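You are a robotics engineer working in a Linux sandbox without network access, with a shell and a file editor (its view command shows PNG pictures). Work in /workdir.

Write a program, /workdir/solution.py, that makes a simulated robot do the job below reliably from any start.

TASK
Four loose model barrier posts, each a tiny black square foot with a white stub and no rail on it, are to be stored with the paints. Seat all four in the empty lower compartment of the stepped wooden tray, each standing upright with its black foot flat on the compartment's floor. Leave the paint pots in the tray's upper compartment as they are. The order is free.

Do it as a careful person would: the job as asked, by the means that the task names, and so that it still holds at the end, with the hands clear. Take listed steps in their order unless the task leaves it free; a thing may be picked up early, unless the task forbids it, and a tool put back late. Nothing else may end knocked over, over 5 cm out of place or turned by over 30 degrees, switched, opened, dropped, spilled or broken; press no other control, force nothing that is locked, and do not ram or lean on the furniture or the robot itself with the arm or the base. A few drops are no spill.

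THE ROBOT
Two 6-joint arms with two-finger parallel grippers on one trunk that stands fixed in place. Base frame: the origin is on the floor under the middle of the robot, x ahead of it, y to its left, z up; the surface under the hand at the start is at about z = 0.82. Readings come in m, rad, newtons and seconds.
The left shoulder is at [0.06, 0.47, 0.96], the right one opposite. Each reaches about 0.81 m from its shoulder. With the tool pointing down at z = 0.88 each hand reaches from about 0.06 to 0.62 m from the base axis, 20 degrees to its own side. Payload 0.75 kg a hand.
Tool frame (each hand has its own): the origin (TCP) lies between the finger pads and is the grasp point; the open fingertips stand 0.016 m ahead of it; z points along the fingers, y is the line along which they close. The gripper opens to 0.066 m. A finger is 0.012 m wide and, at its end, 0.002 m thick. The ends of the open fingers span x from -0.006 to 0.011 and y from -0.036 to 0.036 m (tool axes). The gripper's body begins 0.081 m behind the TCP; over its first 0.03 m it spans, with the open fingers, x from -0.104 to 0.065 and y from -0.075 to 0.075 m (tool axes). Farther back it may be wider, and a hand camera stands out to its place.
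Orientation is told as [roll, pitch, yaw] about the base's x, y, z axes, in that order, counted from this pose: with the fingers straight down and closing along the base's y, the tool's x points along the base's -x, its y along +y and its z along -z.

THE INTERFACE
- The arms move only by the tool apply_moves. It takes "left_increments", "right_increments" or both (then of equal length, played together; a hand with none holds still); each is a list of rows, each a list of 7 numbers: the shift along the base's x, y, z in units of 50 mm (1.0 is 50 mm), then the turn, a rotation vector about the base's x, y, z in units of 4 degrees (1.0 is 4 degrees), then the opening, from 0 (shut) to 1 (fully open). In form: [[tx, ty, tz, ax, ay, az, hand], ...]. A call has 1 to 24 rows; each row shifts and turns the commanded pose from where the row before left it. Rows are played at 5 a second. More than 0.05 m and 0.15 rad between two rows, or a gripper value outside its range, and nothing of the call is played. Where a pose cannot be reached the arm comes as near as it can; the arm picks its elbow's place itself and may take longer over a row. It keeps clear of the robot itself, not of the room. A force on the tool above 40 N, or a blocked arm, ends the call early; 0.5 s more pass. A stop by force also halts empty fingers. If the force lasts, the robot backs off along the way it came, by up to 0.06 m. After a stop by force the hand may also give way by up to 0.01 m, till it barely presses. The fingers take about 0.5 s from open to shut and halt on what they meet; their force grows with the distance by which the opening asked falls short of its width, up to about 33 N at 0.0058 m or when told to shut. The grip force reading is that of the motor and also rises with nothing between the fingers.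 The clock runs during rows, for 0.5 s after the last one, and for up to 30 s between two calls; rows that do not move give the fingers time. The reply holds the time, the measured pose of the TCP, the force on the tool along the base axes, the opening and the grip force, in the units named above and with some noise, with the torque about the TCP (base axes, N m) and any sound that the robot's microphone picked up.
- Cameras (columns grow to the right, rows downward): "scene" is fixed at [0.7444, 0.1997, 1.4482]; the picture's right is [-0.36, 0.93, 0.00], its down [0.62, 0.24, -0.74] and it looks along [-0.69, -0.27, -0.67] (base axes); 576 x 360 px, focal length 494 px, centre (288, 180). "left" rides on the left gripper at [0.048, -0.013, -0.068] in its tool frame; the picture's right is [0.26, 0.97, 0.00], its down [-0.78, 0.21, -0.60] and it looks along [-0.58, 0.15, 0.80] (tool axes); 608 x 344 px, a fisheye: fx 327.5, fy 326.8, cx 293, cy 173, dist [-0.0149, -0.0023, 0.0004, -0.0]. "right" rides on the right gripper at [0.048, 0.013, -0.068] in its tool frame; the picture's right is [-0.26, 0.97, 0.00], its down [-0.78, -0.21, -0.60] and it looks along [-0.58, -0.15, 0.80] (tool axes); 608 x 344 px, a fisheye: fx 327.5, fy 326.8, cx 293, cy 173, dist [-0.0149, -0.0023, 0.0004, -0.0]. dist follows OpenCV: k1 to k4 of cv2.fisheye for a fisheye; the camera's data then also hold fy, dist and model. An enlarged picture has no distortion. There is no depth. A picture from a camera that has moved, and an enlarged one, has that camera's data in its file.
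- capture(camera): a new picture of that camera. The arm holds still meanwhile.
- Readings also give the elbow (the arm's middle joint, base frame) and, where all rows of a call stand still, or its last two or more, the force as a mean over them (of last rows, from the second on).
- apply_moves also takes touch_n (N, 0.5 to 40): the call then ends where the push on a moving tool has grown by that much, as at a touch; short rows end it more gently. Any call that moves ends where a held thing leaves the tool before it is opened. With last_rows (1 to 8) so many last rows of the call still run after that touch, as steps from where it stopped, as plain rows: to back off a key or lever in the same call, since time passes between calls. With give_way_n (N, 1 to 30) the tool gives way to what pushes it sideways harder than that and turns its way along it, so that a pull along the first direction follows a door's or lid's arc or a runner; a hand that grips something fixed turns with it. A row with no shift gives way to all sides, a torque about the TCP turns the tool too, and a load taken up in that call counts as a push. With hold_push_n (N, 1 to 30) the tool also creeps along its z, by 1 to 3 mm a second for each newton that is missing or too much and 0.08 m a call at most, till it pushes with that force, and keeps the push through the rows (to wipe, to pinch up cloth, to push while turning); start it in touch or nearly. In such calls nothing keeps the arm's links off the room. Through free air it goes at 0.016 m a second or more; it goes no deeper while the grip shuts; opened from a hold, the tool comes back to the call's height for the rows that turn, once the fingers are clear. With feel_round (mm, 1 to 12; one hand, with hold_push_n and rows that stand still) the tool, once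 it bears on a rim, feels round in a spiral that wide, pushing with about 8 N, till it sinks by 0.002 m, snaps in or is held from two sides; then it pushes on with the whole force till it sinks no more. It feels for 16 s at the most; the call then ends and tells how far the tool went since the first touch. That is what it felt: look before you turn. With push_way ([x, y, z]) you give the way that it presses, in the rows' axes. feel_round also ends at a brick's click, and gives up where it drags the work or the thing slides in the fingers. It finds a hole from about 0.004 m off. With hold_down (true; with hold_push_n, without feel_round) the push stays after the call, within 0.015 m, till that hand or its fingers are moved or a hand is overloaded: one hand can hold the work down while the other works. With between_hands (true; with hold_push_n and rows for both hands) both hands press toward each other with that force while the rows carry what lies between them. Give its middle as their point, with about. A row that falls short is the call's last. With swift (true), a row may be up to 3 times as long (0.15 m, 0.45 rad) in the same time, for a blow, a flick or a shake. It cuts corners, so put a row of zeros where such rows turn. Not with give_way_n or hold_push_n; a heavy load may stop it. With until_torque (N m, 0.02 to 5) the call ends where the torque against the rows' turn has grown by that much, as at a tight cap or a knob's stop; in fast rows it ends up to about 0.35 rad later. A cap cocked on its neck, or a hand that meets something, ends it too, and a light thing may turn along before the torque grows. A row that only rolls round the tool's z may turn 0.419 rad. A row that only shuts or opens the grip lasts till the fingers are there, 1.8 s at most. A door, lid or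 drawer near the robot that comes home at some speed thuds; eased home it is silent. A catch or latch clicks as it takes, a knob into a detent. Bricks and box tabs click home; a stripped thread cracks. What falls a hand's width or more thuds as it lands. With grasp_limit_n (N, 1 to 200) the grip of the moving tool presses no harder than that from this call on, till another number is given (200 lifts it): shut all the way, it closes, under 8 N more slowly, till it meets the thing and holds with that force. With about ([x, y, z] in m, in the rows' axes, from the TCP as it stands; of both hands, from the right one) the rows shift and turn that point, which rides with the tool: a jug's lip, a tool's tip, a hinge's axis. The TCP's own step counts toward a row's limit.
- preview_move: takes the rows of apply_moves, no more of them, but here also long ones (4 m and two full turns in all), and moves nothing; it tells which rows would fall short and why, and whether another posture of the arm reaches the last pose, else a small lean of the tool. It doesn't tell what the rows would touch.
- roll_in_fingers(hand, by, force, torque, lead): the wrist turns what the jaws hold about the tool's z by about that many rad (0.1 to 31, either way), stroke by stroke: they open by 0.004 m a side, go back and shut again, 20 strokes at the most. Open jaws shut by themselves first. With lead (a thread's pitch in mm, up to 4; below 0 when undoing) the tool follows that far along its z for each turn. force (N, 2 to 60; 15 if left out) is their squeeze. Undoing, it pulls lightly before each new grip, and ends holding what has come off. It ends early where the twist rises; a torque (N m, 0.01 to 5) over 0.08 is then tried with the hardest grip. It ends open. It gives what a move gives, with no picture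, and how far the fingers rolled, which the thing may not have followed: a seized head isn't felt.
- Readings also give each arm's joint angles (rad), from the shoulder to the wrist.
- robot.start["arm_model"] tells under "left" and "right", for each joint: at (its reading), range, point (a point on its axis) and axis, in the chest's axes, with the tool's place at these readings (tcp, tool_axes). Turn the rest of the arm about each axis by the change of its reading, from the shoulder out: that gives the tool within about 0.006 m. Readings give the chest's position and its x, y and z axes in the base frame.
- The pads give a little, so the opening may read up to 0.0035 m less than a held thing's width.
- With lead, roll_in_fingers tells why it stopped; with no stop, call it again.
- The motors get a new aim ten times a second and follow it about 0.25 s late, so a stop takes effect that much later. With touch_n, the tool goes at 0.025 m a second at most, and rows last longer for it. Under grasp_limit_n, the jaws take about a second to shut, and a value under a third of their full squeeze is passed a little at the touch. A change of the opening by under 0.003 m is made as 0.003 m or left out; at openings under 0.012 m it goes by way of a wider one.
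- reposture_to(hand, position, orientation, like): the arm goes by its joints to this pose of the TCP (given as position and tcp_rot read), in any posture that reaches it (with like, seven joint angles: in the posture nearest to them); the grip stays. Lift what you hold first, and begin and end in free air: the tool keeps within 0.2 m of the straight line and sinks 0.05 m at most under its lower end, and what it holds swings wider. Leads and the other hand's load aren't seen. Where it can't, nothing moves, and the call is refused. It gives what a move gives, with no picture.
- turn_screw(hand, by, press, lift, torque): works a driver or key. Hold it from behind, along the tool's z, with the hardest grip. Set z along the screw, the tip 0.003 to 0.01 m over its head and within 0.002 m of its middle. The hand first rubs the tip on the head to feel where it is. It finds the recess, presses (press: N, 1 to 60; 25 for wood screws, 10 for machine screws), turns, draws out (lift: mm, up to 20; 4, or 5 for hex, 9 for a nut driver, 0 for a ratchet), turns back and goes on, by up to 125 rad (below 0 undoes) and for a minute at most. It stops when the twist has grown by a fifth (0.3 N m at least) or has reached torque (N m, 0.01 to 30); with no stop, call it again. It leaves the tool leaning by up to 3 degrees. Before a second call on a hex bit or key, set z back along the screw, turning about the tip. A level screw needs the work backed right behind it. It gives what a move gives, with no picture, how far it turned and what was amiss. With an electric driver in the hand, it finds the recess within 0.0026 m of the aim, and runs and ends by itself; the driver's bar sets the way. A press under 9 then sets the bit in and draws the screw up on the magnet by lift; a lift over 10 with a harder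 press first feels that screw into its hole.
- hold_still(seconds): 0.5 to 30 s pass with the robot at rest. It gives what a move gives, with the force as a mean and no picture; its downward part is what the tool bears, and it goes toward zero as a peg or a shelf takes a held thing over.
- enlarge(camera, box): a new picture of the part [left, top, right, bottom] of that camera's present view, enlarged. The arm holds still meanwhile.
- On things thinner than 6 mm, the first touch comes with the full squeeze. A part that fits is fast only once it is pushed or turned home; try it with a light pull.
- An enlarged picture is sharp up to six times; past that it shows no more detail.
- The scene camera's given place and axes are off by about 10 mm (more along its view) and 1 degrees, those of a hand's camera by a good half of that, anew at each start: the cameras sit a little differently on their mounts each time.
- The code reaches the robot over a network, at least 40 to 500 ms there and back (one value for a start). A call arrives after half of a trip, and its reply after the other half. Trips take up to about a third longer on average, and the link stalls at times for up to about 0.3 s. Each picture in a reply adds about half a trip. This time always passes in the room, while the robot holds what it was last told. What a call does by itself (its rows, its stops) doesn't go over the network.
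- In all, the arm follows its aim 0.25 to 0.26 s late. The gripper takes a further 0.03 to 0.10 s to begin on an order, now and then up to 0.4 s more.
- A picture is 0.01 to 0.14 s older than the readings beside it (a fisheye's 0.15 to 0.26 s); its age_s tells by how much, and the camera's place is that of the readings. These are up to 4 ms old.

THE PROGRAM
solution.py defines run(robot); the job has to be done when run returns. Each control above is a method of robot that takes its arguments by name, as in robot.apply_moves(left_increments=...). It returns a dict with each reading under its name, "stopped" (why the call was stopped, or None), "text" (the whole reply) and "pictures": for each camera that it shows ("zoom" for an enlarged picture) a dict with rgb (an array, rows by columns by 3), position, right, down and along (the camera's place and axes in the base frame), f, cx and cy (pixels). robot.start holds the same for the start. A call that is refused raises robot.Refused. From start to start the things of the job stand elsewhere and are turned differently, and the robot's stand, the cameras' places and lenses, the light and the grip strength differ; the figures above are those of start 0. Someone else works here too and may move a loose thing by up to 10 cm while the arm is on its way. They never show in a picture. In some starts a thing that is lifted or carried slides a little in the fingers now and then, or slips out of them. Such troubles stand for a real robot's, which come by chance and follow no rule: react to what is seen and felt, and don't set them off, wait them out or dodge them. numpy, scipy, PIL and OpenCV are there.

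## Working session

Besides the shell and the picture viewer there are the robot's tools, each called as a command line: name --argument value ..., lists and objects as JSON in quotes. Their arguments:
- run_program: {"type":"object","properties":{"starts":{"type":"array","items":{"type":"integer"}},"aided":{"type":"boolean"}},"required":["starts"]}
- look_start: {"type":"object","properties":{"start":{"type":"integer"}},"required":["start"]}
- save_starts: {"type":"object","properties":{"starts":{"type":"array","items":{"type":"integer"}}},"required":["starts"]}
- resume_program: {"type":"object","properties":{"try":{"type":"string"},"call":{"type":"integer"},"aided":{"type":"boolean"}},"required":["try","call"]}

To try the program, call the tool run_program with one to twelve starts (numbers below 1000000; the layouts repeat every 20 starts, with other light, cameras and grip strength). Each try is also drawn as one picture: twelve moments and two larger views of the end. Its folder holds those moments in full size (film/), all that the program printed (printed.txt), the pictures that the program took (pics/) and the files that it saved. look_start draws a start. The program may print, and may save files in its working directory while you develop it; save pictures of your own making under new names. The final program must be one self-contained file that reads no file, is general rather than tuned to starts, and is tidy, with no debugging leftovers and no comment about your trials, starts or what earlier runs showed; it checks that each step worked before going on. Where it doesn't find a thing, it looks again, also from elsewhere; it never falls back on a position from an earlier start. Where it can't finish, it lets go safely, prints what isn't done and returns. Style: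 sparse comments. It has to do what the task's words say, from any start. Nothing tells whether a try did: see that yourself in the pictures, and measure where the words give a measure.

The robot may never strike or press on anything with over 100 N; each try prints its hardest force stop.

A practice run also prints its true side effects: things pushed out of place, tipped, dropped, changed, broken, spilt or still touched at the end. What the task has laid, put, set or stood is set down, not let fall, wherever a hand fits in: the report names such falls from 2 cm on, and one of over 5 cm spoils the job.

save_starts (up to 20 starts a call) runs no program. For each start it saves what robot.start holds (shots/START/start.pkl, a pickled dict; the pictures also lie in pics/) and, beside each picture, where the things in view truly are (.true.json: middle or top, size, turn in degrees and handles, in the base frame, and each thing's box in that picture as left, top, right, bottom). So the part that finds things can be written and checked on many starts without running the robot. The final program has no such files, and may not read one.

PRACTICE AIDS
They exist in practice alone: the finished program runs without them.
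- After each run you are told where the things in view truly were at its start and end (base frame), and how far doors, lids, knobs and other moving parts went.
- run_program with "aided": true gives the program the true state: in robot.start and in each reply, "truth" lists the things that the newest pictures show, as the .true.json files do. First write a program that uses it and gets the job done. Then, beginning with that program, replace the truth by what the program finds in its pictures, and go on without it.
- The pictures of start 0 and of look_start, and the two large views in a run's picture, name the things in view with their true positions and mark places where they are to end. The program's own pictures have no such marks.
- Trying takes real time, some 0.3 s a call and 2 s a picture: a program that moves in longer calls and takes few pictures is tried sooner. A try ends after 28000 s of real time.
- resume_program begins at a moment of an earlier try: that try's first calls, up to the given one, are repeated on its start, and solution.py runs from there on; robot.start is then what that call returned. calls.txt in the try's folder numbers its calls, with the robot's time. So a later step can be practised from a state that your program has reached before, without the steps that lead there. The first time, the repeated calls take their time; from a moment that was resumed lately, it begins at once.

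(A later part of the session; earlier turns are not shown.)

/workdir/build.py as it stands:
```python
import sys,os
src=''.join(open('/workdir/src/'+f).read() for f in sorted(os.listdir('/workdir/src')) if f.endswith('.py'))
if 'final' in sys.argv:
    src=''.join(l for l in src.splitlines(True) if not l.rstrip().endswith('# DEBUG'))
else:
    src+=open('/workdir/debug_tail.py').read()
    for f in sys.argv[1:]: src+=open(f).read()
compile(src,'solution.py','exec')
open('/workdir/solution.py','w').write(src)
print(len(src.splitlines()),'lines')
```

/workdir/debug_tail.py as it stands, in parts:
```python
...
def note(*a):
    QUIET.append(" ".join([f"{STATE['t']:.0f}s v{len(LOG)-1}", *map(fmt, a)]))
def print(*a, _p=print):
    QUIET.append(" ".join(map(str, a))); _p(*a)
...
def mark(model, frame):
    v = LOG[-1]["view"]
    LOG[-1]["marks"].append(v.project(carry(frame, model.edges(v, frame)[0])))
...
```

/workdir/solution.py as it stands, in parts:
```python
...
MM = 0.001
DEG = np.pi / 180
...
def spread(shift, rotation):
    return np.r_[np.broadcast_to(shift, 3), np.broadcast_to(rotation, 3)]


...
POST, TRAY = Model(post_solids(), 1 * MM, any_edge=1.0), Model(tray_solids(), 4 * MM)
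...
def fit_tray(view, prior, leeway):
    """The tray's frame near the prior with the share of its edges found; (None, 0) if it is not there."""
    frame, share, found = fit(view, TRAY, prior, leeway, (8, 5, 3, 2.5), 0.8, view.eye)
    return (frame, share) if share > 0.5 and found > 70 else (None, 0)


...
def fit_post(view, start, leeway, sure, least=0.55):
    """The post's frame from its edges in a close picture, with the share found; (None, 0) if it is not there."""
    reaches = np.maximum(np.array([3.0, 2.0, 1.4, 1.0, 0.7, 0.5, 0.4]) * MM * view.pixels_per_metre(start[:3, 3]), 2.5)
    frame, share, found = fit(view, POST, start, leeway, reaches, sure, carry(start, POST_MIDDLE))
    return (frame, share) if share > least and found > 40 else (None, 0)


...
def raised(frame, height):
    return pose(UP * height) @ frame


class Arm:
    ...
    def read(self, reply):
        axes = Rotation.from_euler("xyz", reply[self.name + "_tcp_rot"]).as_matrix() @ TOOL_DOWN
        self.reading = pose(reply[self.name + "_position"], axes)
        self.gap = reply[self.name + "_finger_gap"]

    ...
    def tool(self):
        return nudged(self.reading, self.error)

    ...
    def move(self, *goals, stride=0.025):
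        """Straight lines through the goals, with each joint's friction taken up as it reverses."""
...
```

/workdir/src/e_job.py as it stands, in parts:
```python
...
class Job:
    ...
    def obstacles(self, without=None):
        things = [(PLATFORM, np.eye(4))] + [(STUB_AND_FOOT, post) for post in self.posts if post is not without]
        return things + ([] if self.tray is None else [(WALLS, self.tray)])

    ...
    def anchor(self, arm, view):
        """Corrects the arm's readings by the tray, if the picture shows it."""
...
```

```bash
cd /workdir && sed -n 420,800p solution.py
```

```text
    """The tray's frame near the prior with the share of its edges found; (None, 0) if it is not there."""
    frame, share, found = fit(view, TRAY, prior, leeway, (8, 5, 3, 2.5), 0.8, view.eye)
    return (frame, share) if share > 0.5 and found > 70 else (None, 0)


def find_tray(view):
    """Looks for the row of dark lids, then fits the whole tray there."""
    cell = 2 * MM
    colours, seen, grid = level_map(view, TABLE_Z + LIDS[0, 2], cell)
    dark = np.where(seen, np.clip((0.55 - colours[..., 0]) / 0.25, 0, 1), 0.3).astype(np.float32)
    spots = cv2.GaussianBlur(dark, (0, 0), 8 * MM / cell) - cv2.GaussianBlur(dark, (0, 0), 20 * MM / cell)
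    yaws = np.arange(-60, 61, 3) * DEG
    cells = np.stack(np.meshgrid(*map(np.arange, spots.shape), indexing="ij")[::-1], -1)
    scores = []
    for yaw in yaws:
        along = np.array([np.cos(yaw), -np.sin(yaw)]) * 26 * MM / cell
        scores.append(sum(sample(spots, cells + k * along) * (-0.8 if k % 2 else 1) for k in range(-5, 6)))
    fits = [(None, 0)]
    for k, row, column in peaks_of(np.array(scores), (9, 15, 15), 0.1)[:4]:
        axes = turn(UP * yaws[k])
        fits.append(fit_tray(view, pose(grid[row, column] - axes @ LIDS[2], axes), spread(12 * MM, 3 * DEG)))
    return best_of(fits)


def post_spots(view):
    """Places on the table that look like a small dark and white thing on a plain ground, best first."""
    cell = 1.5 * MM
    colours, seen, grid = level_map(view, TABLE_Z + POST_MIDDLE[2], cell)
    colours[~seen] = 1
    ground = cv2.medianBlur(np.clip(colours * 120, 0, 255).astype(np.uint8), 41) / np.float32(120)
    odd = np.clip(np.abs(colours - ground).sum(2) / 0.8, 0, 1)
    odd = np.maximum(odd, np.clip((colours[..., 2] - colours[..., 0]) / 0.25, 0, 1) * (ground[..., 0] > 0.6))
    blob = cv2.GaussianBlur(odd, (0, 0), 7 * MM / cell) - cv2.GaussianBlur(odd, (0, 0), 16 * MM / cell)
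    near = np.ones((17, 17), np.uint8)
    dark = cv2.erode(colours[..., 0], near) < 0.45
    white = cv2.dilate(np.where(colours[..., 2] > 1.12 * colours[..., 0], colours[..., 2], 0), near) > 0.7
    return [grid[at] - POST_MIDDLE for at in peaks_of(np.where(seen, blob, 0), 15, 0.17) if dark[at] and white[at]]


def resting(axes, point):
    """The frame of a post with these axes that rests with its middle over the point."""
    return pose(point - np.r_[(axes @ POST_MIDDLE)[:2], (POST.corners @ axes[2]).min()], axes)


def settled(post, level):
    """The nearest frame in which the post rests on level ground, or None if it leans on something."""
    ups = [UP] + [axes[2] * flip for axes in TOPPLED for flip in ((1, 1, 1), (-1, -1, 1))] + [-UP]
    up = max((post[:3, :3] @ up for up in ups), key=lambda up: up[2])
    if up[2] < np.cos(10 * DEG):
        return None
    return resting(turn(np.cross(up, UP)) @ post[:3, :3], np.r_[carry(post, POST_MIDDLE)[:2], level])


def facing(view, point, size, cell):
    """An undistorted cut of the view round the point, in colours relative to the table's."""
    along = unit(point - view.eye)
    right = unit(np.cross(view.axes[1], along))
    cut = View(dict(rgb=np.zeros((size, size, 3)), position=view.eye, right=right, down=np.cross(along, right),
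                    along=along, f=np.linalg.norm(point - view.eye) / cell, cx=size / 2, cy=size / 2))
    cut.grid = cut.rays(np.stack(np.meshgrid(np.arange(size), np.arange(size)), -1))
    pixels = view.project(view.eye + cut.grid)
    cut.rgb = sample(view.blurred(0.4 * cell * view.pixels_per_metre(point)), pixels) / table_colour(view)
    cut.rgb[~view.shows(pixels)] = 1
    return cut


def match_post(view, point, radius, attitudes):
    """The post, resting near the point in one of the attitudes, that best matches the picture: (frame, likeness)."""
    cell, size = 0.6 * MM, 60
    middle = point + POST_MIDDLE
    wide, small = facing(view, middle, size + 2 * int(radius / cell) + 10, cell), facing(view, middle, size, cell)
    blur = max(0.8, 0.6 / (cell * view.pixels_per_metre(point)))
    matches = []
    for axes in attitudes:
        frame = resting(axes, point)
        drawn = POST.cast(frame, view, small.grid.reshape(-1, 3))[1].reshape(size, size, 3)
        drawn = cv2.GaussianBlur(drawn.astype(np.float32), (0, 0), blur)
        scores = cv2.matchTemplate(wide.rgb @ TONES, drawn @ TONES, cv2.TM_CCOEFF_NORMED)
        _, likeness, _, corner = cv2.minMaxLoc(scores)
        matches.append((pose(wide.on_level(np.array(corner) + (size - 1) / 2, middle[2]) - middle) @ frame, likeness))
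    return best_of(matches)


def fit_post(view, start, leeway, sure, least=0.55):
    """The post's frame from its edges in a close picture, with the share found; (None, 0) if it is not there."""
    reaches = np.maximum(np.array([3.0, 2.0, 1.4, 1.0, 0.7, 0.5, 0.4]) * MM * view.pixels_per_metre(start[:3, 3]), 2.5)
    frame, share, found = fit(view, POST, start, leeway, reaches, sure, carry(start, POST_MIDDLE))
    return (frame, share) if share > least and found > 40 else (None, 0)


def find_post(view, point, radius):
    """A post that stands or lies near the point, as `fit_post` gives it."""
    matches = ranked(match_post(view, point, radius, attitudes) for attitudes in ATTITUDES)
    best = (None, 0)
    for sure, (start, likeness) in itertools.product((0, 0.7), matches):
        if best[1] < 0.7 and likeness > max(0.35, matches[0][1] - 0.12):
            best = best_of([best, fit_post(view, start, spread(6 * MM, 4 * DEG), sure)])
    return best


def has_rail(view, point):
    """Whether the vivid blue of a barrier rail lies across this place."""
    red, green, blue = facing(view, point, 36, 1 * MM).rgb.transpose(2, 0, 1)
    return np.mean((blue > 0.5) & (blue > 2 * green) & (blue > 6 * red)) > 0.08


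# ---------------------------------------------------------------- arms

TIP = np.array([3.5, 0, 16]) * MM


class Trouble(Exception):
    """A step did not work out."""


def tool_pose(position, yaw=0.0, lean=0.0):
    """Fingers down, turned by yaw, their tips swung ahead by lean."""
    return pose(position, turn(UP * yaw) @ turn([0, -lean, 0]) @ TOOL_DOWN)


def raised(frame, height):
    return pose(UP * height) @ frame


class Arm:
    """One arm with its camera. Its poses are true ones: the readings plus the error last seen."""

    JOINTS = [0, 1, 3, 4, 5, 6]
    PLAY = np.array([3.0, 19.0, 8.0, 3.0, 4.0, 3.0]) * 1e-3  # how far each joint trails its command
    WRIST = np.array([0, 0, -0.2])
    REACH = 0.59  # from shoulder to wrist
    OPEN = 0.066

    def __init__(self, robot, name):
        self.robot, self.name = robot, name
        self.side = 1 if name == "left" else -1
        model = robot.start["arm_model"][name]
        chest = pose(robot.start["chest position"], np.array(robot.start["chest axes"]).T)
        self.home, self.limits = (np.array(model[key])[self.JOINTS] for key in ("at", "range"))
        self.points = carry(chest, np.array(model["point"])[self.JOINTS])
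        self.axes = unit(np.array(model["axis"])[self.JOINTS]) @ chest[:3, :3].T
        self.rest = chest @ pose(model["tcp"], Rotation.from_matrix(np.array(model["tool_axes"]).T).as_matrix())
        self.lead, self.error = np.zeros(6), np.zeros(6)
        self.opening = 1.0
        self.read(robot.start)
        self.lens = View(robot.start["pictures"][name])
        self.told_mount = self.mount = inverse(self.reading) @ pose(self.lens.eye, self.lens.axes.T)
        self.calibrated = False

    def read(self, reply):
        axes = Rotation.from_euler("xyz", reply[self.name + "_tcp_rot"]).as_matrix() @ TOOL_DOWN
        self.reading = pose(reply[self.name + "_position"], axes)
        self.gap = reply[self.name + "_finger_gap"]

    def holds(self):
        return self.opening == 0 and self.gap > 1.5 * MM

    @property
    def tool(self):
        return nudged(self.reading, self.error)

    def to_wrist(self, tool):
        return carry(nudged(tool, -self.error), self.WRIST) - self.points[1]

    def within_reach(self, tool):
        offset = self.to_wrist(tool)
        excess = max(0, np.hypot(*offset[:2]) - np.sqrt(self.REACH ** 2 - offset[2] ** 2))
        return pose(-excess * unit(offset * [1, 1, 0])) @ tool

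    def forward(self, joints):
        """The tool's reading at these joint angles, and the Jacobian."""
        frame, axes, points = np.eye(4), [], []
        for axis, point, rotation in zip(self.axes, self.points, turn(self.axes * (joints - self.home)[:, None])):
            axes.append(frame[:3, :3] @ axis)
            points.append(carry(frame, point))
            frame = frame @ pose(point - rotation @ point, rotation)
        frame = frame @ self.rest
        return frame, np.c_[np.cross(axes, frame[:3, 3] - np.array(points)), axes].T

    def solve(self, reading, joints):
        for _ in range(40):
            frame, jacobian = self.forward(joints)
            error = step_between(frame, reading)
            if np.abs(error).max() < 1e-5:
                return joints
            change = np.linalg.solve(jacobian.T @ jacobian + 1e-5 * np.eye(6), jacobian.T @ error)
            joints = joints + change * min(1, 0.4 / np.abs(change).max())
        raise Trouble(f"the {self.name} arm cannot reach")

    def posture(self, tool):
        reading, joints = nudged(tool, -self.error), self.home.copy()
        now, wanted = self.points[4] - self.points[1], self.to_wrist(tool)
        joints[0] += self.axes[0, 2] * (np.arctan2(wanted[1], wanted[0]) - np.arctan2(now[1], now[0]))
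        frame, jacobian = self.forward(joints)
        joints[5] += jacobian[3:, 5] @ frame[:3, 2] * heading(inverse(frame) @ reading)
        return (self.solve(reading, joints) + np.pi) % (2 * np.pi) - np.pi

    def reaches(self, tool):
        try:
            joints = self.posture(tool)
        except Trouble:
            return False
        return bool(np.all((joints > self.limits[:, 0] + 0.15) & (joints < self.limits[:, 1] - 0.15)))

    def course(self, start, goal, stride):
        """Joint angles along the straight line; the hand turns as it would in a move by the joints."""
        first, last = self.posture(start), self.posture(goal)
        shift = goal[:3, 3] - start[:3, 3]
        count = int(np.ceil(max(np.linalg.norm(shift) / stride, np.abs(last - first).max() / (5 * stride), 1)))
        for share in np.arange(1, count + 1) / count:
            blend = first + share * (last - first)
            yield self.solve(pose(start[:3, 3] - self.error[:3] + share * shift, self.forward(blend)[0][:3, :3]), blend)

    def order(self, control, **arguments):
        try:
            return getattr(self.robot, control)(**arguments)
        except self.robot.Refused as refusal:
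            raise Trouble(f"{control} was refused: {refusal}") from refusal

    def play(self, rows, **options):
        """Plays rows of (shift, turn); the opening asked for goes with each."""
        for first in range(0, len(rows), 24):
            batch = [[*map(float, np.r_[row[:3] / 0.05, row[3:] / (4 * DEG)]), self.opening]
                     for row in rows[first:first + 24]]
            reply = self.order("apply_moves", **{self.name + "_increments": batch}, **options)
            self.read(reply)
            if reply["stopped"]:
                self.lead = np.zeros(6)
                raise Trouble(f"the {self.name} arm was stopped: {reply['stopped']}")

    def move(self, *goals, stride=0.025):
        """Straight lines through the goals, with each joint's friction taken up as it reverses."""
        joints, lead = self.posture(self.tool), self.lead
        command, rows = self.forward(joints + lead)[0], []
        for start, goal in zip((self.tool,) + goals, goals):
            for following in self.course(start, goal, stride):
                lead = np.clip(lead + 20 * (following - joints), -self.PLAY, self.PLAY)
                joints, aim = following, self.forward(following + lead)[0]
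                row, command = step_between(command, aim), aim
                parts = int(np.ceil(max(np.linalg.norm(row[:3]) / 0.045, np.linalg.norm(row[3:]) / 0.14, 1)))
                rows += [row / parts] * parts
        self.lead = lead
        self.play(rows + [np.zeros(6)])

    def pause(self, **options):
        self.play([np.zeros(6)] * 3, **options)

    def set_gap(self, gap, **options):
        if abs(gap / self.OPEN - self.opening) > 0.01:
            self.opening = gap / self.OPEN
            self.pause(**options)

    def look(self, point=None, radius=0.03, masked=True):
        """The whole picture, or an enlargement round a point."""
        if point is None:
            picture = self.order("capture", camera=self.name)["pictures"][self.name]
        else:
            self.lens.place(self.tool @ self.mount)
            half = np.clip(radius * self.lens.pixels_per_metre(point), 40, 165)
            middle = np.clip(self.lens.project(point), half, self.lens.size - half)
            box = [int(v) for v in np.r_[middle - half, middle + half]]
            picture = self.order("enlarge", camera=self.name, box=box)["pictures"]["zoom"]
        view = View(picture)
        self.reading = pose(view.eye, view.axes.T) @ inverse(self.told_mount)
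        view.place(self.tool @ self.mount)
        if masked:
            view.block(finger_solids(self.gap), self.tool, 0.008 if self.calibrated else 0.06)
        return view

    def correct(self, view, seen, true):
        """Learns the readings' error from a thing whose true frame is known."""
        self.error = step_between(self.reading, true @ inverse(seen) @ self.tool)
        view.place(self.tool @ self.mount)

    def calibrate(self):
        """Finds where the camera really sits from the open fingertips in its picture."""
        seen, share, _ = fit(self.look(masked=False), finger_model(self.gap), self.tool, spread(10 * MM, 0.5 * DEG),
                             (8, 5, 3, 2.5, 2.5), 0.9, carry(self.tool, TIP))
        if share > 0.8:
            self.mount, self.calibrated = inverse(seen) @ self.tool @ self.mount, True


# ---------------------------------------------------------------- planning

JAWS = 29 * MM
CARRY = 42 * MM
SAG = 10 * MM  # the soft joints may let the hand sink this far on its way
BACKED_OFF = pose((8 * MM, 0, -38 * MM))  # in the tool's frame; the camera keeps the post in view
HAND = hand_model(JAWS)
WALLS, STUB_AND_FOOT = Model(tray_solids()[1:], 5 * MM), Model(post_solids()[:4], 3 * MM)
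PLATFORM = Model([(block_of((-100, 165), (-600, 600), (800, 830)), UP, UP)], 50 * MM)
OPEN_TABLE = [np.array([-0.125, y, 0]) for y in np.linspace(-0.15, 0.15, 7)]  # in the tray's frame


def clearance(tool, obstacles, held=None):
    """How near the hand, and the post that it holds, come to the obstacles; and its body to the table."""
    parts = [(HAND, tool)] + ([] if held is None else [(STUB_AND_FOOT, tool @ held)])
    gaps = [carry(tool, HAND.corners[HAND.corners[:, 2] < 0])[:, 2].min() - TABLE_Z]
    for (part, here), (thing, there) in itertools.product(parts, obstacles):
        gaps += [thing.distance(there, carry(here, part.points)), part.distance(here, carry(there, thing.points))]
    return min(gaps)


def pose_cost(arm, tool, obstacles, held=None):
    """Grows as the arm stretches and as the hand comes near things; infinite where it cannot go."""
    if max(np.linalg.norm(arm.to_wrist(near)) for near in (raised(tool, CARRY), tool @ BACKED_OFF)) > arm.REACH:
        return np.inf
    gap = min(clearance(tool, obstacles, held), clearance(tool @ BACKED_OFF, obstacles) - 4 * MM)
    if gap < 2 * MM or not arm.reaches(tool):
        return np.inf
    stretch = max(0, np.linalg.norm(arm.to_wrist(tool)) - 0.54) / 0.03
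    return stretch ** 2 + (max(0, 13 * MM - gap) / (4 * MM)) ** 2


def cheapest(options, further_cost):
    """The (cost, option) with the least total; the further cost is worked out only where it could matter."""
    best = (np.inf, None)
    for cost, option in sorted(options, key=lambda entry: entry[0]):
        if cost >= best[0]:
            break
        best = min(best, (cost + further_cost(option), option), key=lambda entry: entry[0])
    return best


def tool_at(tip, axes, post):
    """The tool with its fingertips at the point, or as low as the ground under the post allows."""
    lowest = carry(post, POST.corners)[:, 2].min() + 1.2 * MM + 5 * MM * abs(axes[2, 0])
    return pose(np.r_[tip[:2], max(tip[2], lowest)] - axes @ TIP, axes)


def stub_grips(post):
    """Tool poses that take the post by its stub, each with a cost."""
    for quarter, lean in itertools.product(range(4), np.arange(-84, 85, 6) * DEG):
        axes = post[:3, :3] @ tool_pose((0, 0, 0), quarter * np.pi / 2, lean)[:3, :3]
        if abs(axes[2, 1]) < 0.4 and -axes[2, 2] > np.cos(45 * DEG):
            habit = ((lean - 16 * DEG) / (16 * DEG)) ** 2 if tilt(post) < 20 * DEG else 0
            yield habit + 3 * (quarter % 2), tool_at(carry(post, (0, 0, 13 * MM)) + 3 * MM * axes[:, 2], axes, post)


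def whole_grips(post):
    """Tool poses that pinch the post as a whole, best along or across it, each with a cost."""
    corners, waist = carry(post, POST.corners), carry(post, (0, 0, 5 * MM)) * [1, 1, 0]
    for yaw, lean, aside in itertools.product(np.arange(24) * 15 * DEG, (0, 12 * DEG, 24 * DEG), (-3 * MM, 0, 3 * MM)):
        axes = tool_pose((0, 0, 0), bearing(post) + yaw, lean)[:3, :3]
        across = (corners - waist) @ axes[:, 1]
        tip = waist + axes[:, 1] * (across.min() + across.max()) / 2 + axes[:, 0] * aside
        yield 10 * np.sin(2 * yaw) ** 2 + abs(aside) / (3 * MM), tool_at(tip, axes, post)


def plan_standing(arm, held, tray, obstacles):
    """Where to stand a post that is held by its stub, as (cost, its frame in the tray's).

    A post that cannot go into the compartment in this grip is stood on the table before the tray,
    if need be on an edge of its foot, from which it rocks upright.
    """
    square = turn(UP * (np.pi / 2 - np.arctan2(held[1, 1], held[1, 0])))
    in_sight = held[2, 2] < -np.cos(38 * DEG)  # at a greater lean the front wall hides the foot
    options = []
    for yaw in np.arange(-40, 41, 20) * DEG:
        axes, turning = turn(UP * yaw), (yaw / (45 * DEG)) ** 2
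        options += [(turning + (0.11 - arm.side * y) / 0.06, pose((-27 * MM, y, FLOOR_Z), axes @ square))
                    for y in np.linspace(-110, 110, 23) * MM if in_sight]
        options += [(25 + turning + abs(point[1] + tray[1, 3]) / 0.03 + (rock / (10 * DEG)) ** 2,
                     resting(axes @ turn([0, rock, 0]) @ square, point))
                    for point in OPEN_TABLE for rock in np.arange(-30, 31, 10) * DEG]
    return cheapest(options, lambda spot: pose_cost(arm, tray @ spot @ inverse(held), obstacles, held))


def plan_laying(arm, held, tray, obstacles, post):
    """Where to lay a pinched post with its stub away from the tray, as (cost, its frame in the tray's)."""
    options = [((yaw / (60 * DEG)) ** 2 + np.linalg.norm(carry(tray, point) - post[:3, 3]) / 0.05,
                resting(turn(UP * (np.pi + yaw - bearing(post))) @ post[:3, :3], point))
               for point in OPEN_TABLE for yaw in np.arange(-75, 76, 25) * DEG]
    return cheapest(options, lambda spot: pose_cost(arm, tray @ spot @ inverse(held), obstacles, held))


def plan_grip(arms, post, tray, obstacles, failed, whole):
    """The best way to take the post, as (cost, (arm, the post's frame in the tool's)); shuns what has failed."""
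    options = []
    for (cost, tool), arm in itertools.product((whole_grips if whole else stub_grips)(post), arms):
        repeats = sum(arm is other and np.all(np.abs(step_between(tool, tried)) < spread(10 * MM, 10 * DEG))
```

```bash
cd /workdir && sed -n 800,1170p solution.py
```

```text
        repeats = sum(arm is other and np.all(np.abs(step_between(tool, tried)) < spread(10 * MM, 10 * DEG))
                      for other, tried in failed)
        options.append((cost + 8 * repeats + pose_cost(arm, tool, obstacles), (arm, inverse(tool) @ post)))
    if whole:
        return cheapest(options, lambda option: plan_laying(*option, tray, obstacles, post)[0])
    return cheapest(options, lambda option: plan_standing(*option, tray, obstacles)[0])


# ---------------------------------------------------------------- the job

COUNT = 4
GRIP_N = 14
FLIGHT_Z = TABLE_Z + 0.14
PARK = ((0.24, 0.40, 1.06), -5)
SWEEP = [((0.26, 0.05, 1.06), -3), ((0.25, 0.05, 1.06), -20), ((0.33, 0.15, 1.06), -5), ((0.25, 0.22, 1.06), -15),
         ((0.40, 0.25, 1.06), -5), ((0.30, 0.34, 1.06), -15), ((0.47, 0.34, 1.06), 0)]
CLOSER_SWEEP = [((x - 0.02, y + 0.04, z - 0.04), lean - 4) for (x, y, z), lean in SWEEP]


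def station(arm, position, lean):
    return tool_pose(np.multiply(position, (1, arm.side, 1)), 0, lean * DEG)


def middle_of(post):
    return carry(post, POST_MIDDLE)


def apart(a, b):
    return np.linalg.norm((a - b)[:2])


class Job:
    def __init__(self, robot):
        self.robot = robot
        self.arms = [Arm(robot, name) for name in ("left", "right")]
        self.tray = None
        self.posts = []  # frames of the posts that are not being handled
        self.lost = []  # places where a post was last seen
        self.failed = []  # (arm, tool pose) of the grips that ended in trouble

    def obstacles(self, without=None):
        things = [(PLATFORM, np.eye(4))] + [(STUB_AND_FOOT, post) for post in self.posts if post is not without]
        return things + ([] if self.tray is None else [(WALLS, self.tray)])

    def in_compartment(self, point):
        x, y, _ = carry(inverse(self.tray), point)
        return -46 * MM < x < 0 and abs(y) < 131 * MM

    def ground_under(self, point):
        x, y, _ = carry(inverse(self.tray), point)
        on_rim = -59 * MM < x < -46 * MM and abs(y) < 139 * MM
        return np.r_[point[:2], TABLE_Z + FLOOR_Z * self.in_compartment(point) + RIM_Z * on_rim]

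    def seated(self, post):
        return tilt(post) < 4 * DEG and self.in_compartment(post[:3, 3])

    def loose(self):
        return [post for post in self.posts if not self.seated(post)]

    # ------------------------------------------------------------ moving about

    def fly(self, arm, goal):
        """Takes the empty hand to the goal above everything on the table."""
        over = [arm.within_reach(raised(end, FLIGHT_Z - end[2, 3])) for end in (arm.tool, goal) if end[2, 3] < FLIGHT_Z]
        arm.move(*over, goal, stride=0.035)

    def park(self, arm):
        goal = station(arm, *PARK)
        if np.linalg.norm(arm.tool[:3, 3] - goal[:3, 3]) > 0.04:
            self.fly(arm, goal)

    def travel(self, arm, goal):
        self.park(self.arms[arm is self.arms[0]])
        self.fly(arm, arm.within_reach(goal))

    def convey(self, arm, goal, held):
        """Carries the post to the goal as low as is clear, straight or round the tray's corner."""
        start, obstacles, across = arm.tool, self.obstacles(), self.tray[:3, 0]
        shift = across * (across @ (goal - start)[:3, 3])
        routes = [(start, goal), (start, pose(shift) @ start, goal), (start, pose(-shift) @ goal, goal)]
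        for lift, route in itertools.product((0, 0.01, 0.035, 0.085), routes):
            stops = [arm.within_reach(raised(stop, lift)) for stop in route]
            if all(clearance(raised(nudged(arm.forward(joints)[0], arm.error), -SAG), obstacles, held) > 10 * MM
                   for leg in zip(stops, stops[1:]) for joints in arm.course(*leg, 0.01)):
                break
        arm.move(*(stops + [goal] if lift else route[1:]), stride=0.02)

    # ------------------------------------------------------------ looking

    def overlook(self, arm, tool):
        self.travel(arm, tool)
        arm.set_gap(arm.OPEN)
        if not arm.calibrated:
            arm.calibrate()
        return arm.look()

    def prepare(self, arm):
        """Calibrates the hand's camera and, by the tray, the arm's readings."""
        for stand in SWEEP:
            if self.anchor(arm, self.overlook(arm, station(arm, *stand))) and arm.calibrated:
                return

    def locate_tray(self):
        """The scene camera gives a hint; a hand's camera has to see the tray itself."""
        for arm in self.arms:
            self.park(arm)
            arm.error = np.zeros(6)
        scene = View(self.robot.capture(camera="scene")["pictures"]["scene"])
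        hint, _ = find_tray(scene)
        for stand, arm in itertools.product(SWEEP, self.arms):
            view = self.overlook(arm, station(arm, *stand))
            seen, share = (None, 0) if hint is None else fit_tray(view, hint, spread(12 * MM, 3 * DEG))
            if share < 0.7:
                seen, share = best_of([(seen, share), find_tray(view)])
            if share > 0.55:
                agreed = hint is not None and abs(heading(hint) - heading(seen)) < 8 * DEG
                axes = turn(UP * heading(hint if agreed else seen))
                centre = view.eye + axes @ seen[:3, :3].T @ (seen[:3, 3] - view.eye)
                self.tray = pose(np.r_[centre[:2], TABLE_Z], axes)
                arm.correct(view, seen, self.tray)
                return
        raise Trouble("the tray was not found")

    def anchor(self, arm, view):
        """Corrects the arm's readings by the tray, if the picture shows it."""
        seen, share = fit_tray(view, self.tray, spread(7 * MM, 2.5 * DEG))
        if seen is not None:
            arm.correct(view, seen, self.tray)
        return seen is not None

    def new_spots(self, view, hints, least_likeness):
        """Likely places of posts in the picture, best first; each known post accounts for the one nearest to it."""
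        matches = [match_post(view, self.ground_under(spot), 20 * MM, ANY_WAY) for spot in hints + post_spots(view)
                   if view.shows(view.project(self.ground_under(spot) + POST_MIDDLE), 8)]
        spots = []
        for match, likeness in ranked(matches):
            if likeness > least_likeness and all(apart(middle_of(match), spot) > 15 * MM for spot in spots):
                spots.append(self.ground_under(middle_of(match)))
        for post in self.posts:
            gaps = [apart(middle_of(post), spot) for spot in spots]
            if min(gaps, default=1) < 35 * MM:
                del spots[np.argmin(gaps)]
        return spots

    def scan(self, arm, tool, hints, least_likeness):
        view = self.overlook(arm, tool)
        self.anchor(arm, view)
        for spot in self.new_spots(view, hints, least_likeness):
            if len(self.posts) == COUNT:
                return
            close = arm.look(spot + POST_MIDDLE, 0.04)
            post = None if has_rail(close, spot + POST_MIDDLE) else find_post(close, spot, 12 * MM)[0]
            if post is not None and not self.knows(middle_of(post)):
                rest = settled(post, self.ground_under(middle_of(post))[2])
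                self.posts.append(post if rest is None or tilt(post) > 4 * DEG > tilt(rest) else rest)

    def knows(self, point):
        return any(apart(middle_of(post), point) < 15 * MM for post in self.posts)

    def survey(self):
        """Finds the posts afresh: first where they were, then over the whole table."""
        hints = self.lost + [middle_of(post) for post in self.posts]
        self.posts, self.lost = [], []
        for hint in hints:
            if len(self.posts) < COUNT and not self.knows(hint):
                arm = self.arms[int(hint[1] < 0)]
                self.scan(arm, tool_pose(np.r_[hint[0] - 0.11, hint[1], 1.03], 0, -3 * DEG), hints, 0.62)
        for stands, least_likeness in ((SWEEP[:3], 0.62), (SWEEP[3:], 0.62), (CLOSER_SWEEP, 0.5)):
            for arm, stand in itertools.product(self.arms, stands):
                if len(self.posts) < COUNT:
                    self.scan(arm, station(arm, *stand), hints, least_likeness)

    def sight(self, arm, post, radius, swing):
        """Measures the post from close by; at rest it also shows the arm where the ground is."""
        view = arm.look(middle_of(post), radius + 18 * MM)
        seen, share = fit_post(view, post, spread(radius / 3, 3 * DEG), 0.7)
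        for rise in (0, 8 * MM, -8 * MM):
            if share < 0.65:
                point = self.ground_under(middle_of(post)) + rise * UP
                seen, share = best_of([(seen, share), find_post(view, point, radius)])
        if seen is None:
            raise Trouble("a post is not where it was expected")
        seen = max(seen, seen @ HALF_TURN, key=lambda frame: frame[:3, 0] @ post[:3, 0])
        if np.any(np.linalg.norm(step_between(post, seen).reshape(2, 3), axis=1) > (radius, swing)):
            raise Trouble("a post has moved")
        rest = settled(seen, self.ground_under(middle_of(seen))[2])
        if rest is None:
            return seen
        arm.correct(view, seen, rest)
        return rest

    def in_hand(self, arm, held):
        """The held post's frame in the tool's, as it is now: it can only slide and pitch between the pads."""
        if not arm.holds():
            raise Trouble("the post is no longer between the fingers")
        view = arm.look(middle_of(arm.tool @ held), 26 * MM)
        view.place(arm.mount)
        view.up = UP @ arm.tool[:3, :3]
        leeway = spread(np.array([4, 0.7, 4]) * MM, np.array([1, 12, 1]) * DEG)
        seen, share = fit_post(view, held, leeway, 0.72)
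        if seen is None:  # in deep shadow, fewer edges will do if they are where they were
            seen, share = fit_post(view, held, leeway, 0, least=0.45)
        if seen is None:
            raise Trouble("the post is not seen between the fingers")
        return seen

    def take_bearings(self, arm, held):
        """Corrects the readings by what shows of the tray past the held post."""
        view = arm.look()
        view.block([POST.corners], arm.tool @ held, 0.02)
        found = self.anchor(arm, view)
        return found

    # ------------------------------------------------------------ handling

    def choose(self):
        """The next (post, arm, held, whole): a crowded post waits for its neighbours, a whole grip comes last."""
        arms, best = [arm for arm in self.arms if arm.calibrated], (np.inf, None)
        for whole, post in itertools.product((False, True), self.loose()):
            if best[0] > 3 + 50 * whole:
                cost, way = plan_grip(arms, post, self.tray, self.obstacles(post), self.failed, whole)
                if cost + 50 * whole < best[0]:
                    best = cost + 50 * whole, (post, *way, whole)
        if best[1] is None:
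            raise Trouble("no loose post can be taken")
        return best[1]

    def reach_for(self, arm, post, held):
        """Sets the open fingers round the post; returns its frame as seen from there."""
        arm.set_gap(JAWS)
        self.travel(arm, raised(post @ inverse(held) @ BACKED_OFF, 1.5 * SAG))
        seen = self.sight(arm, post, 22 * MM, 12 * DEG)
        goal = seen @ inverse(held)
        arm.move(goal @ pose(0.65 * BACKED_OFF[:3, 3]), raised(goal, 5 * MM), stride=0.01)
        for slack in (0, 0, 0.4, 0.8, 1.2, 1.6):
            seen = self.sight(arm, seen, 7 * MM, 6 * DEG)
            goal = seen @ inverse(held)
            miss = step_between(np.eye(4), inverse(arm.tool) @ goal)
            if np.all(np.abs(miss) < spread(np.add([1.6, 2.2, 1.8], slack) * MM, 3.5 * DEG)):
                return seen
            arm.move(goal, stride=0.005)
        raise Trouble("the fingers could not be set round the post")

    def take(self, arm, thinnest, thickest):
        arm.set_gap(0, grasp_limit_n=GRIP_N)
        if not thinnest < arm.gap < thickest:
            raise Trouble("the fingers did not shut on the post as meant")
        arm.move(raised(arm.tool, CARRY), stride=0.01)

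    def target(self, plan, arm, held, *more):
        cost, spot = plan(arm, held, self.tray, self.obstacles(), *more)
        if spot is None:
            raise Trouble("there is no place to set the post down")
        return self.tray @ spot

    def touch_down(self, arm, goal):
        """Lowers the hand past the goal until the ground holds it up."""
        goal, shortfall = raised(goal, -2.5 * MM), 0
        for _ in range(7):
            arm.move(goal, stride=0.004)
            shortfall += arm.tool[2, 3] - goal[2, 3]
            if shortfall > 3.5 * MM:
                break
            goal = raised(arm.tool, -3 * MM)

    def bring(self, arm, held):
        """Takes the post by its stub and stands it on its place; returns the frame that it has there."""
        width = np.ptp(carry(held, STUB)[:, 1])
        self.take(arm, width - 4 * MM, width + 1.5 * MM)
        held = self.in_hand(arm, held)
        spot = self.target(plan_standing, arm, held)
        short = pose(self.tray[:3, :3] @ (-12 * MM, 0, CARRY - FLOOR_Z))
        self.convey(arm, short @ spot @ inverse(held), held)
        if not self.take_bearings(arm, held) and self.in_compartment(spot[:3, 3]):
            raise Trouble("the tray is not where it was expected")
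        for _ in range(3):
            before, held = held, self.in_hand(arm, held)
            if np.any(np.abs(step_between(before, held)) > spread(3 * MM, 4 * DEG)):
                spot = self.target(plan_standing, arm, held)
                self.convey(arm, raised(spot @ inverse(held), CARRY - FLOOR_Z), held)
            goal = spot @ inverse(held)
            arm.move(raised(goal, max(26 * MM, arm.tool[2, 3] - goal[2, 3] - 5 * MM)), raised(goal, 9 * MM), stride=0.01)
            self.take_bearings(arm, held)
            held = self.in_hand(arm, held)
            self.touch_down(arm, spot @ inverse(held))
            self.take_bearings(arm, held)
            miss = step_between(arm.tool @ self.in_hand(arm, held), spot)
            if np.all(np.abs(miss) < spread(np.array([8, 7, 5]) * MM, np.array([7, 7, 15]) * DEG)):
                return resting(turn(UP * heading(spot)), self.ground_under(middle_of(spot)))
            arm.move(raised(arm.tool, CARRY - FLOOR_Z), stride=0.01)
        raise Trouble("the post could not be set down level")

    def lay_down(self, arm, spot, held):
        goal = spot @ inverse(held)
        if apart(goal[:3, 3], arm.tool[:3, 3]) > 15 * MM:
            self.convey(arm, raised(goal, CARRY), held)
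        arm.move(raised(goal, 1.5 * SAG), stride=0.01)
        self.touch_down(arm, raised(goal, 2 * MM))

    def fetch_out(self, arm, post, held):
        """Lifts a post whose stub is hard to get at to the open table; returns the frame that it has there."""
        self.take(arm, 3 * MM, JAWS - 3 * MM)
        spot = self.target(plan_laying, arm, held, post)
        self.lay_down(arm, spot, held)
        return spot

    def put_back(self, arm, post, held):
        """Returns the post to where it was taken, if the fingers still have it once they are at rest."""
        try:
            arm.pause()
            if arm.holds():
                self.lay_down(arm, post, held)
        except Trouble as trouble:
            print(f"While putting a post back: {trouble}.")

    def let_go(self, arm):
        arm.set_gap(JAWS)
        arm.move(arm.within_reach(arm.tool @ BACKED_OFF), stride=0.01)

    def shift_one(self):
        post, arm, held, whole = self.choose()
        self.posts = [other for other in self.posts if other is not post]
        try:
            post = self.reach_for(arm, post, held)
            spot = self.fetch_out(arm, post, held) if whole else self.bring(arm, held)
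            self.let_go(arm)
            self.posts.append(self.sight(arm, spot, 14 * MM, np.pi))
        except Trouble:
            self.failed.append((arm, post @ inverse(held)))
            self.put_back(arm, post, held)
            self.lost.append(carry(arm.tool, TIP))
            self.let_go(arm)
            raise

    def work(self):
        """Goes on until a fresh look finds no loose post; any trouble leads to a fresh look, too."""
        for _ in range(12):
            try:
                self.locate_tray()
                for arm in self.arms:
                    self.prepare(arm)
                self.survey()
                if not self.loose():
                    return
                for _ in range(2 * COUNT):
                    if self.loose():
                        self.shift_one()
            except Trouble as trouble:
                print(f"Looking again: {trouble}.")

    def finish(self):
        for arm in self.arms:
            try:
                self.park(arm)
            except Trouble as trouble:
                print(f"Not parked: {trouble}.")
        seated = len(self.posts) - len(self.loose())
        if seated == COUNT:
            print("All four posts stand in the tray's lower compartment.")
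        else:
            print(f"Not done: {seated} of {COUNT} posts are seated, {len(self.loose())} could not be seated "
                  f"and {COUNT - len(self.posts)} were not found.")


def run(robot):
    job = Job(robot)
    job.work()
    job.finish()
```

```bash
cd /workdir && grep -n "DEBUG" src/*.py | cut -c1-220; awk 'length>120{print FILENAME": "FNR": "length}' solution.py; python3 -m pyflakes solution.py 2>&1 | head; ls runs | tail -12; for d in runs/020_*; do echo $d; cat $d/printed.txt | cut -c1-200; done
```

```text
src/c_arm.py:50:        self.force = reply[self.name + "_wrist_force"]  # DEBUG
src/c_arm.py:124:            heard(self, reply)  # DEBUG
src/c_arm.py:166:        keep("full" if point is None else "zoom", self, view, point)  # DEBUG
src/c_arm.py:178:        note("calib", self.name, round(share, 2), six(step_between(np.eye(4), inverse(seen) @ self.tool)))  # DEBUG
src/e_job.py:80:        note("  convey", lift, len(route))  # DEBUG
src/e_job.py:105:        note("scene tray", hint, _); keep("scene", None, scene)  # DEBUG
src/e_job.py:111:            note("hand tray", seen, share)  # DEBUG
src/e_job.py:125:            before = arm.error  # DEBUG
src/e_job.py:127:            note("  anchor", round(share, 2), "change", six(arm.error - before), "error", six(arm.error))  # DEBUG
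src/e_job.py:128:        else: note("  anchor failed")  # DEBUG
src/e_job.py:153:            note("  spot", spot, post)  # DEBUG
src/e_job.py:185:        note("  sight", round(share, 2), six(step_between(post, seen))); mark(POST, seen)  # DEBUG
src/e_job.py:207:        note("  held", round(share, 2), six(step_between(held, seen)), "gap", arm.gap); mark(POST, seen)  # DEBUG
src/e_job.py:215:        mark(TRAY, self.tray)  # DEBUG
src/e_job.py:230:        note("choose", best[1][0], round(best[0], 1), best[1][1].name, "lean", round(-np.degrees(np.arcsin(best[1][2][0, 2]))), "narrow", abs(best[1][2][1, 0]) > 0.7, "whole", best[1][3])  # DEBUG
src/e_job.py:244:            note("  miss", six(miss))  # DEBUG
src/e_job.py:252:        note("  shut", arm.gap, thinnest, thickest)  # DEBUG
src/e_job.py:261:        note("target", spot, round(cost, 1))  # DEBUG
src/e_job.py:270:            note("  down", six(step_between(goal, arm.tool)), arm.force)  # DEBUG
src/e_job.py:294:            note("  miss", six(step_between(arm.tool @ held, spot)))  # DEBUG
src/e_job.py:298:            note("  miss", six(miss))  # DEBUG
src/e_job.py:354:                note("survey", *self.posts)  # DEBUG
solution.py: 1081: 121
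python3.13: No module named pyflakes
019_start3
019_start5
020_start100
020_start105
020_start121
020_start126
020_start142
020_start147
020_start163
020_start168
020_start184
020_start189
runs/020_start100
Looking again: a post is not where it was expected.
All four posts stand in the tray's lower compartment.
cpu 212
runs/020_start105
Looking again: a post is not where it was expected.
All four posts stand in the tray's lower compartment.
cpu 229
runs/020_start121
All four posts stand in the tray's lower compartment.
cpu 150
runs/020_start126
Looking again: a post is not where it was expected.
All four posts stand in the tray's lower compartment.
cpu 212
runs/020_start142
Looking again: a post is not where it was expected.
All four posts stand in the tray's lower compartment.
cpu 240
runs/020_start147
Looking again: a post is not where it was expected.
All four posts stand in the tray's lower compartment.
cpu 254
runs/020_start163
All four posts stand in the tray's lower compartment.
cpu 133
runs/020_start168
All four posts stand in the tray's lower compartment.
cpu 146
runs/020_start184
All four posts stand in the tray's lower compartment.
cpu 122
runs/020_start189
Looking again: a post is not where it was expected.
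All four posts stand in the tray's lower compartment.
cpu 212
```

```bash
cd /workdir && for s in 100 105 126 142 147 189; do echo == $s; grep -n -E "survey|choose" runs/020_start$s/notes.txt | cut -c1-330 | head -8; done; ls runs/020_start100; sed -n 1,60p debug_tail.py
```

```text
== 100
13:60s v11 survey <339 167 820 h13 t0.0> <268 -136 820 h91 t0.0> <253 -96 820 h57 t0.0> <199 -64 820 h127 t0.0>
14:60s v11 choose <339 167 820 h13 t0.0> 2.7 left lean 18 narrow False whole False
34:112s v22 choose <268 -136 820 h91 t0.0> 0.4 right lean 18 narrow False whole False
54:151s v33 choose <253 -96 820 h57 t0.0> 1.2 right lean 18 narrow False whole False
74:190s v44 choose <199 -64 820 h127 t0.0> 1.3 left lean 12 narrow False whole False
86:291s v55 survey <276 -37 820 h118 t0.0> <367 -91 824 h1 t0.0> <363 -43 824 h0 t0.0> <368 85 824 h0 t0.0>
87:291s v55 choose <276 -37 820 h118 t0.0> 1.2 left lean 18 narrow False whole False
117:395s v76 survey <365 -43 824 h0 t0.0> <367 -91 824 h0 t0.0> <369 84 824 h0 t0.0> <366 33 824 h-0 t0.0>
== 105
15:74s v13 survey <277 101 820 h79 t0.0> <426 -247 820 h64 t0.0> <380 224 820 h143 t0.0> <345 -174 820 h95 t0.0>
16:74s v13 choose <277 101 820 h79 t0.0> 0.4 left lean 18 narrow False whole False
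37:114s v24 choose <426 -247 820 h64 t0.0> 0.4 right lean 18 narrow False whole False
58:174s v35 choose <380 224 820 h143 t0.0> 1.2 left lean 18 narrow False whole False
81:214s v47 choose <345 -174 820 h95 t0.0> 1.2 right lean 18 narrow False whole False
94:314s v59 survey <283 -228 820 h96 t0.0> <417 -89 824 h0 t0.0> <417 85 824 h0 t0.0> <418 37 824 h0 t0.0>
95:314s v59 choose <283 -228 820 h96 t0.0> 1.2 right lean 18 narrow False whole False
125:420s v80 survey <418 -41 824 h-0 t0.0> <417 -89 824 h0 t0.0> <416 85 824 h1 t0.0> <418 37 824 h0 t0.0>
== 126
13:61s v11 survey <307 139 820 h165 t0.0> <336 95 820 h168 t0.0> <315 -75 820 h93 t0.0> <425 249 820 h22 t0.0>
14:61s v11 choose <307 139 820 h165 t0.0> 0.4 left lean 18 narrow False whole False
35:113s v22 choose <336 95 820 h168 t0.0> 1.1 left lean 18 narrow False whole False
47:202s v33 survey <424 249 820 h22 t0.0> <298 158 820 h165 t0.0> <417 140 824 h1 t0.0> <314 -74 820 h93 t0.0>
48:202s v33 choose <424 249 820 h22 t0.0> 1.2 left lean 18 narrow False whole False
71:266s v45 choose <298 158 820 h165 t0.0> 2 left lean 18 narrow False whole False
92:318s v56 choose <314 -74 820 h93 t0.0> 0.4 right lean 18 narrow False whole False
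123:415s v77 survey <415 140 824 h1 t0.0> <419 89 824 h1 t0.0> <418 38 824 h1 t0.0> <420 -38 824 h2 t0.0>
== 142
14:92s v12 survey <292 52 820 h44 t0.0> <308 -79 820 h162 t0.0> <269 -241 820 h63 t0.0> <213 22 820 h167 t0.0>
15:92s v12 choose <292 52 820 h44 t0.0> 0.4 left lean 18 narrow False whole False
35:140s v23 choose <308 -79 820 h162 t0.0> 0.4 right lean 18 narrow False whole False
48:257s v35 survey <212 24 820 h162 t0.0> <249 -142 820 h158 t0.0> <247 -245 820 h59 t0.0> <368 81 824 h0 t0.0>
49:257s v35 choose <212 24 820 h162 t0.0> 0.4 right lean 18 narrow False whole False
69:312s v46 choose <249 -142 820 h158 t0.0> 1.1 right lean 18 narrow False whole False
89:354s v57 choose <247 -245 820 h59 t0.0> 1.9 right lean 18 narrow False whole False
119:465s v78 survey <368 82 824 h0 t0.0> <367 -96 824 h-0 t0.0> <367 -7 824 h0 t0.0> <367 -57 824 h-1 t0.0>
== 147
15:82s v13 survey <407 187 820 h80 t0.0> <367 2 820 h10 t0.0> <438 241 820 h27 t0.0> <463 -229 820 h147 t0.0>
16:82s v13 choose <407 187 820 h80 t0.0> 0.4 left lean 18 narrow False whole False
37:122s v24 choose <367 2 820 h10 t0.0> 0.4 right lean 18 narrow False whole False
50:240s v36 survey <417 56 820 h18 t0.0> <476 91 824 h-1 t0.0> <432 236 820 h27 t0.0> <461 -229 820 h146 t0.0>
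51:240s v36 choose <417 56 820 h18 t0.0> 1.7 left lean 18 narrow False whole False
72:279s v47 choose <461 -229 820 h146 t0.0> 0.4 right lean 18 narrow False whole False
92:349s v58 choose <432 236 820 h27 t0.0> 3.9 left lean 30 narrow False whole False
122:454s v79 survey <476 43 824 h-1 t0.0> <476 91 824 h-1 t0.0> <474 -84 824 h-1 t0.0> <477 3 824 h-0 t0.0>
== 189
12:49s v10 survey <322 -207 820 h146 t0.0> <319 26 820 h121 t0.0> <406 149 820 h58 t0.0> <356 11 820 h90 t0.0>
13:49s v10 choose <322 -207 820 h146 t0.0> 0.4 right lean 18 narrow False whole False
24:151s v20 survey <319 26 820 h121 t0.0> <407 151 820 h59 t0.0> <359 -294 820 h154 t0.0> <357 11 820 h90 t0.0>
25:151s v20 choose <319 26 820 h121 t0.0> 0.4 left lean 18 narrow False whole False
45:215s v31 choose <407 151 820 h59 t0.0> 1.6 left lean 18 narrow False whole False
65:274s v42 choose <359 -294 820 h154 t0.0> 0.4 right lean 18 narrow False whole False
85:342s v53 choose <357 11 820 h90 t0.0> 1.8 right lean 24 narrow False whole False
116:450s v75 survey <469 -92 824 h-1 t0.0> <472 84 824 h-1 t0.0> <472 35 824 h-1 t0.0> <469 -43 824 h-1 t0.0>
calls.txt
film
film.png
log.pkl
notes.txt
pics
printed.txt
solution.py


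import pickle, time, traceback
LOG = []
STATE = {"t": 0, "truth": None, "calls": 0}
def six(s):
    return "[" + " ".join(f"{v:.1f}" for v in np.r_[s[:3] * 1e3, np.degrees(s[3:])]) + "]"
def fmt(x):
    if isinstance(x, np.ndarray) and x.shape == (4, 4):
        return f"<{x[0,3]*1e3:.0f} {x[1,3]*1e3:.0f} {x[2,3]*1e3:.0f} h{np.degrees(heading(x)):.0f} t{np.degrees(tilt(x)):.1f}>"
    if isinstance(x, np.ndarray):
        return str((x * 1e3).round().astype(int))
    return f"{x:.4g}" if isinstance(x, float) else str(x)
QUIET = []
def note(*a):
    QUIET.append(" ".join([f"{STATE['t']:.0f}s v{len(LOG)-1}", *map(fmt, a)]))
def print(*a, _p=print):
    QUIET.append(" ".join(map(str, a))); _p(*a)
def keep(tag, arm, view, point=None):
    pic = dict(png=cv2.imencode(".png", view.rgb.astype(np.uint8))[1], position=view.eye, right=view.axes[0], down=view.axes[1], along=view.axes[2], f=view.focal[0], fy=view.focal[1], cx=view.centre[0] + .5, cy=view.centre[1] + .5, dist=view.dist, model="fisheye" if view.dist is not None else "")
    LOG.append(dict(tag=tag, pic=pic, name=arm and arm.name, tool=arm and arm.tool, gap=arm and arm.gap, error=arm and arm.error, cal=arm and arm.calibrated, point=point, marks=[], t=STATE["t"], view=view))
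    if len(LOG) > 1: LOG[-2].pop("view", None)
def mark(model, frame):
    v = LOG[-1]["view"]
    LOG[-1]["marks"].append(v.project(carry(frame, model.edges(v, frame)[0])))
def heard(arm, reply):
    STATE["t"] = reply["t"]
    extra = [l for l in reply["text"].splitlines() if "sound" in l or "heard" in l]
    if extra or reply["stopped"]: note("  !!", reply["stopped"], *extra)
_run = run
def run(robot):
    t0 = time.process_time()
    try:
        _run(robot)
    except Exception:
        traceback.print_exc()
        print(traceback.format_exc())
    print("cpu", round(time.process_time() - t0))
    LOG[-1].pop("view", None)
    open("notes.txt", "w").write("\n".join(QUIET) + "\n")
    pickle.dump(LOG, open("log.pkl", "wb"))
```

```bash
cd /workdir && cp -r src src_bak4 && python3 - <<'EOF'
p='/workdir/src/e_job.py'
s=open(p).read()
def rep(a,b):
    global s
    assert s.count(a)==1,(a,s.count(a))
    s=s.replace(a,b)
rep("""        seen, share = fit_tray(view, self.tray, spread(7 * MM, 2.5 * DEG))
""","""        seen, _ = fit_tray(view, self.tray, spread(7 * MM, 2.5 * DEG))
""")
rep("""note("  anchor", round(share, 2),""","""note("  anchor", round(_, 2),""")
rep("""        seen, share = fit_post(view, held, leeway, 0.72)
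""","""        seen, _ = fit_post(view, held, leeway, 0.72)
""")
rep("""            seen, share = fit_post(view, held, leeway, 0, least=0.45)
""","""            seen, _ = fit_post(view, held, leeway, 0, least=0.45)
""")
rep("""note("  held", round(share, 2),""","""note("  held", round(_, 2),""")
rep("""        found = self.anchor(arm, view)
        mark(TRAY, self.tray)  # DEBUG
        return found
""","""        found = self.anchor(arm, view); mark(TRAY, self.tray); return found  # DEBUG
        return self.anchor(arm, view)
""")
rep("""        cost, spot = plan(arm, held, self.tray, self.obstacles(), *more)
""","""        _, spot = plan(arm, held, self.tray, self.obstacles(), *more)
""")
rep("""note("target", spot, round(cost, 1))""","""note("target", spot, round(_, 1))""")
rep("""            arm.move(raised(goal, max(26 * MM, arm.tool[2, 3] - goal[2, 3] - 5 * MM)), raised(goal, 9 * MM), stride=0.01)
""","""            over = raised(goal, max(26 * MM, arm.tool[2, 3] - goal[2, 3] - 5 * MM))
            arm.move(over, raised(goal, 9 * MM), stride=0.01)
""")
open(p,'w').write(s)
EOF
python3 build.py final && python3 - <<'EOF'
import ast,re
src=open('/workdir/solution.py').read()
t=ast.parse(src)
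names=[n.id for n in ast.walk(t) if isinstance(n,ast.Name) and isinstance(n.ctx,ast.Load)]+[n.attr for n in ast.walk(t) if isinstance(n,ast.Attribute) and isinstance(n.ctx,ast.Load)]
for n in ast.walk(t):
    if isinstance(n,(ast.FunctionDef,ast.ClassDef)) and n.name not in names and not n.name.startswith('__'): print('unused def',n.name)
    if isinstance(n,ast.FunctionDef):
        st={m.id for m in ast.walk(n) if isinstance(m,ast.Name) and isinstance(m.ctx,ast.Store)}|{a.arg for a in n.args.args}
        ld={m.id for m in ast.walk(n) if isinstance(m,ast.Name) and isinstance(m.ctx,ast.Load)}
        if st-ld-{'_','self'}: print(n.name,'unused',st-ld-{'_','self'})
    if isinstance(n,ast.Attribute) and isinstance(n.ctx,ast.Store) and n.attr not in names: print('unused attr',n.attr)
for n in t.body:
    if isinstance(n,ast.Assign):
        for m in ast.walk(n):
            if isinstance(m,ast.Name) and isinstance(m.ctx,ast.Store) and m.id not in names: print('unused const',m.id)
print([i+1 for i,l in enumerate(src.splitlines()) if len(l)>120])
print(re.findall(r'open\(|pickle|truth|note\(|DEBUG',src))
EOF
grep -n "#" solution.py | grep -v -- "-----"
```

```text
1167 lines
unused def run
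[]
[]
159:        self.any_edge = any_edge  # the weight of edges in other colours, as in the hand's shadow
401:TONES = np.float32([[1 / 3, -1.6], [1 / 3, 0], [1 / 3, 1.6]])  # from colours to brightness and whiteness
548:    PLAY = np.array([3.0, 19.0, 8.0, 3.0, 4.0, 3.0]) * 1e-3  # how far each joint trails its command
550:    REACH = 0.59  # from shoulder to wrist
706:SAG = 10 * MM  # the soft joints may let the hand sink this far on its way
707:BACKED_OFF = pose((8 * MM, 0, -38 * MM))  # in the tool's frame; the camera keeps the post in view
711:OPEN_TABLE = [np.array([-0.125, y, 0]) for y in np.linspace(-0.15, 0.15, 7)]  # in the tray's frame
776:    in_sight = held[2, 2] < -np.cos(38 * DEG)  # at a greater lean the front wall hides the foot
836:        self.posts = []  # frames of the posts that are not being handled
837:        self.lost = []  # places where a post was last seen
838:        self.failed = []  # (arm, tool pose) of the grips that ended in trouble
1000:        if seen is None:  # in deep shadow, fewer edges will do if they are where they were
```

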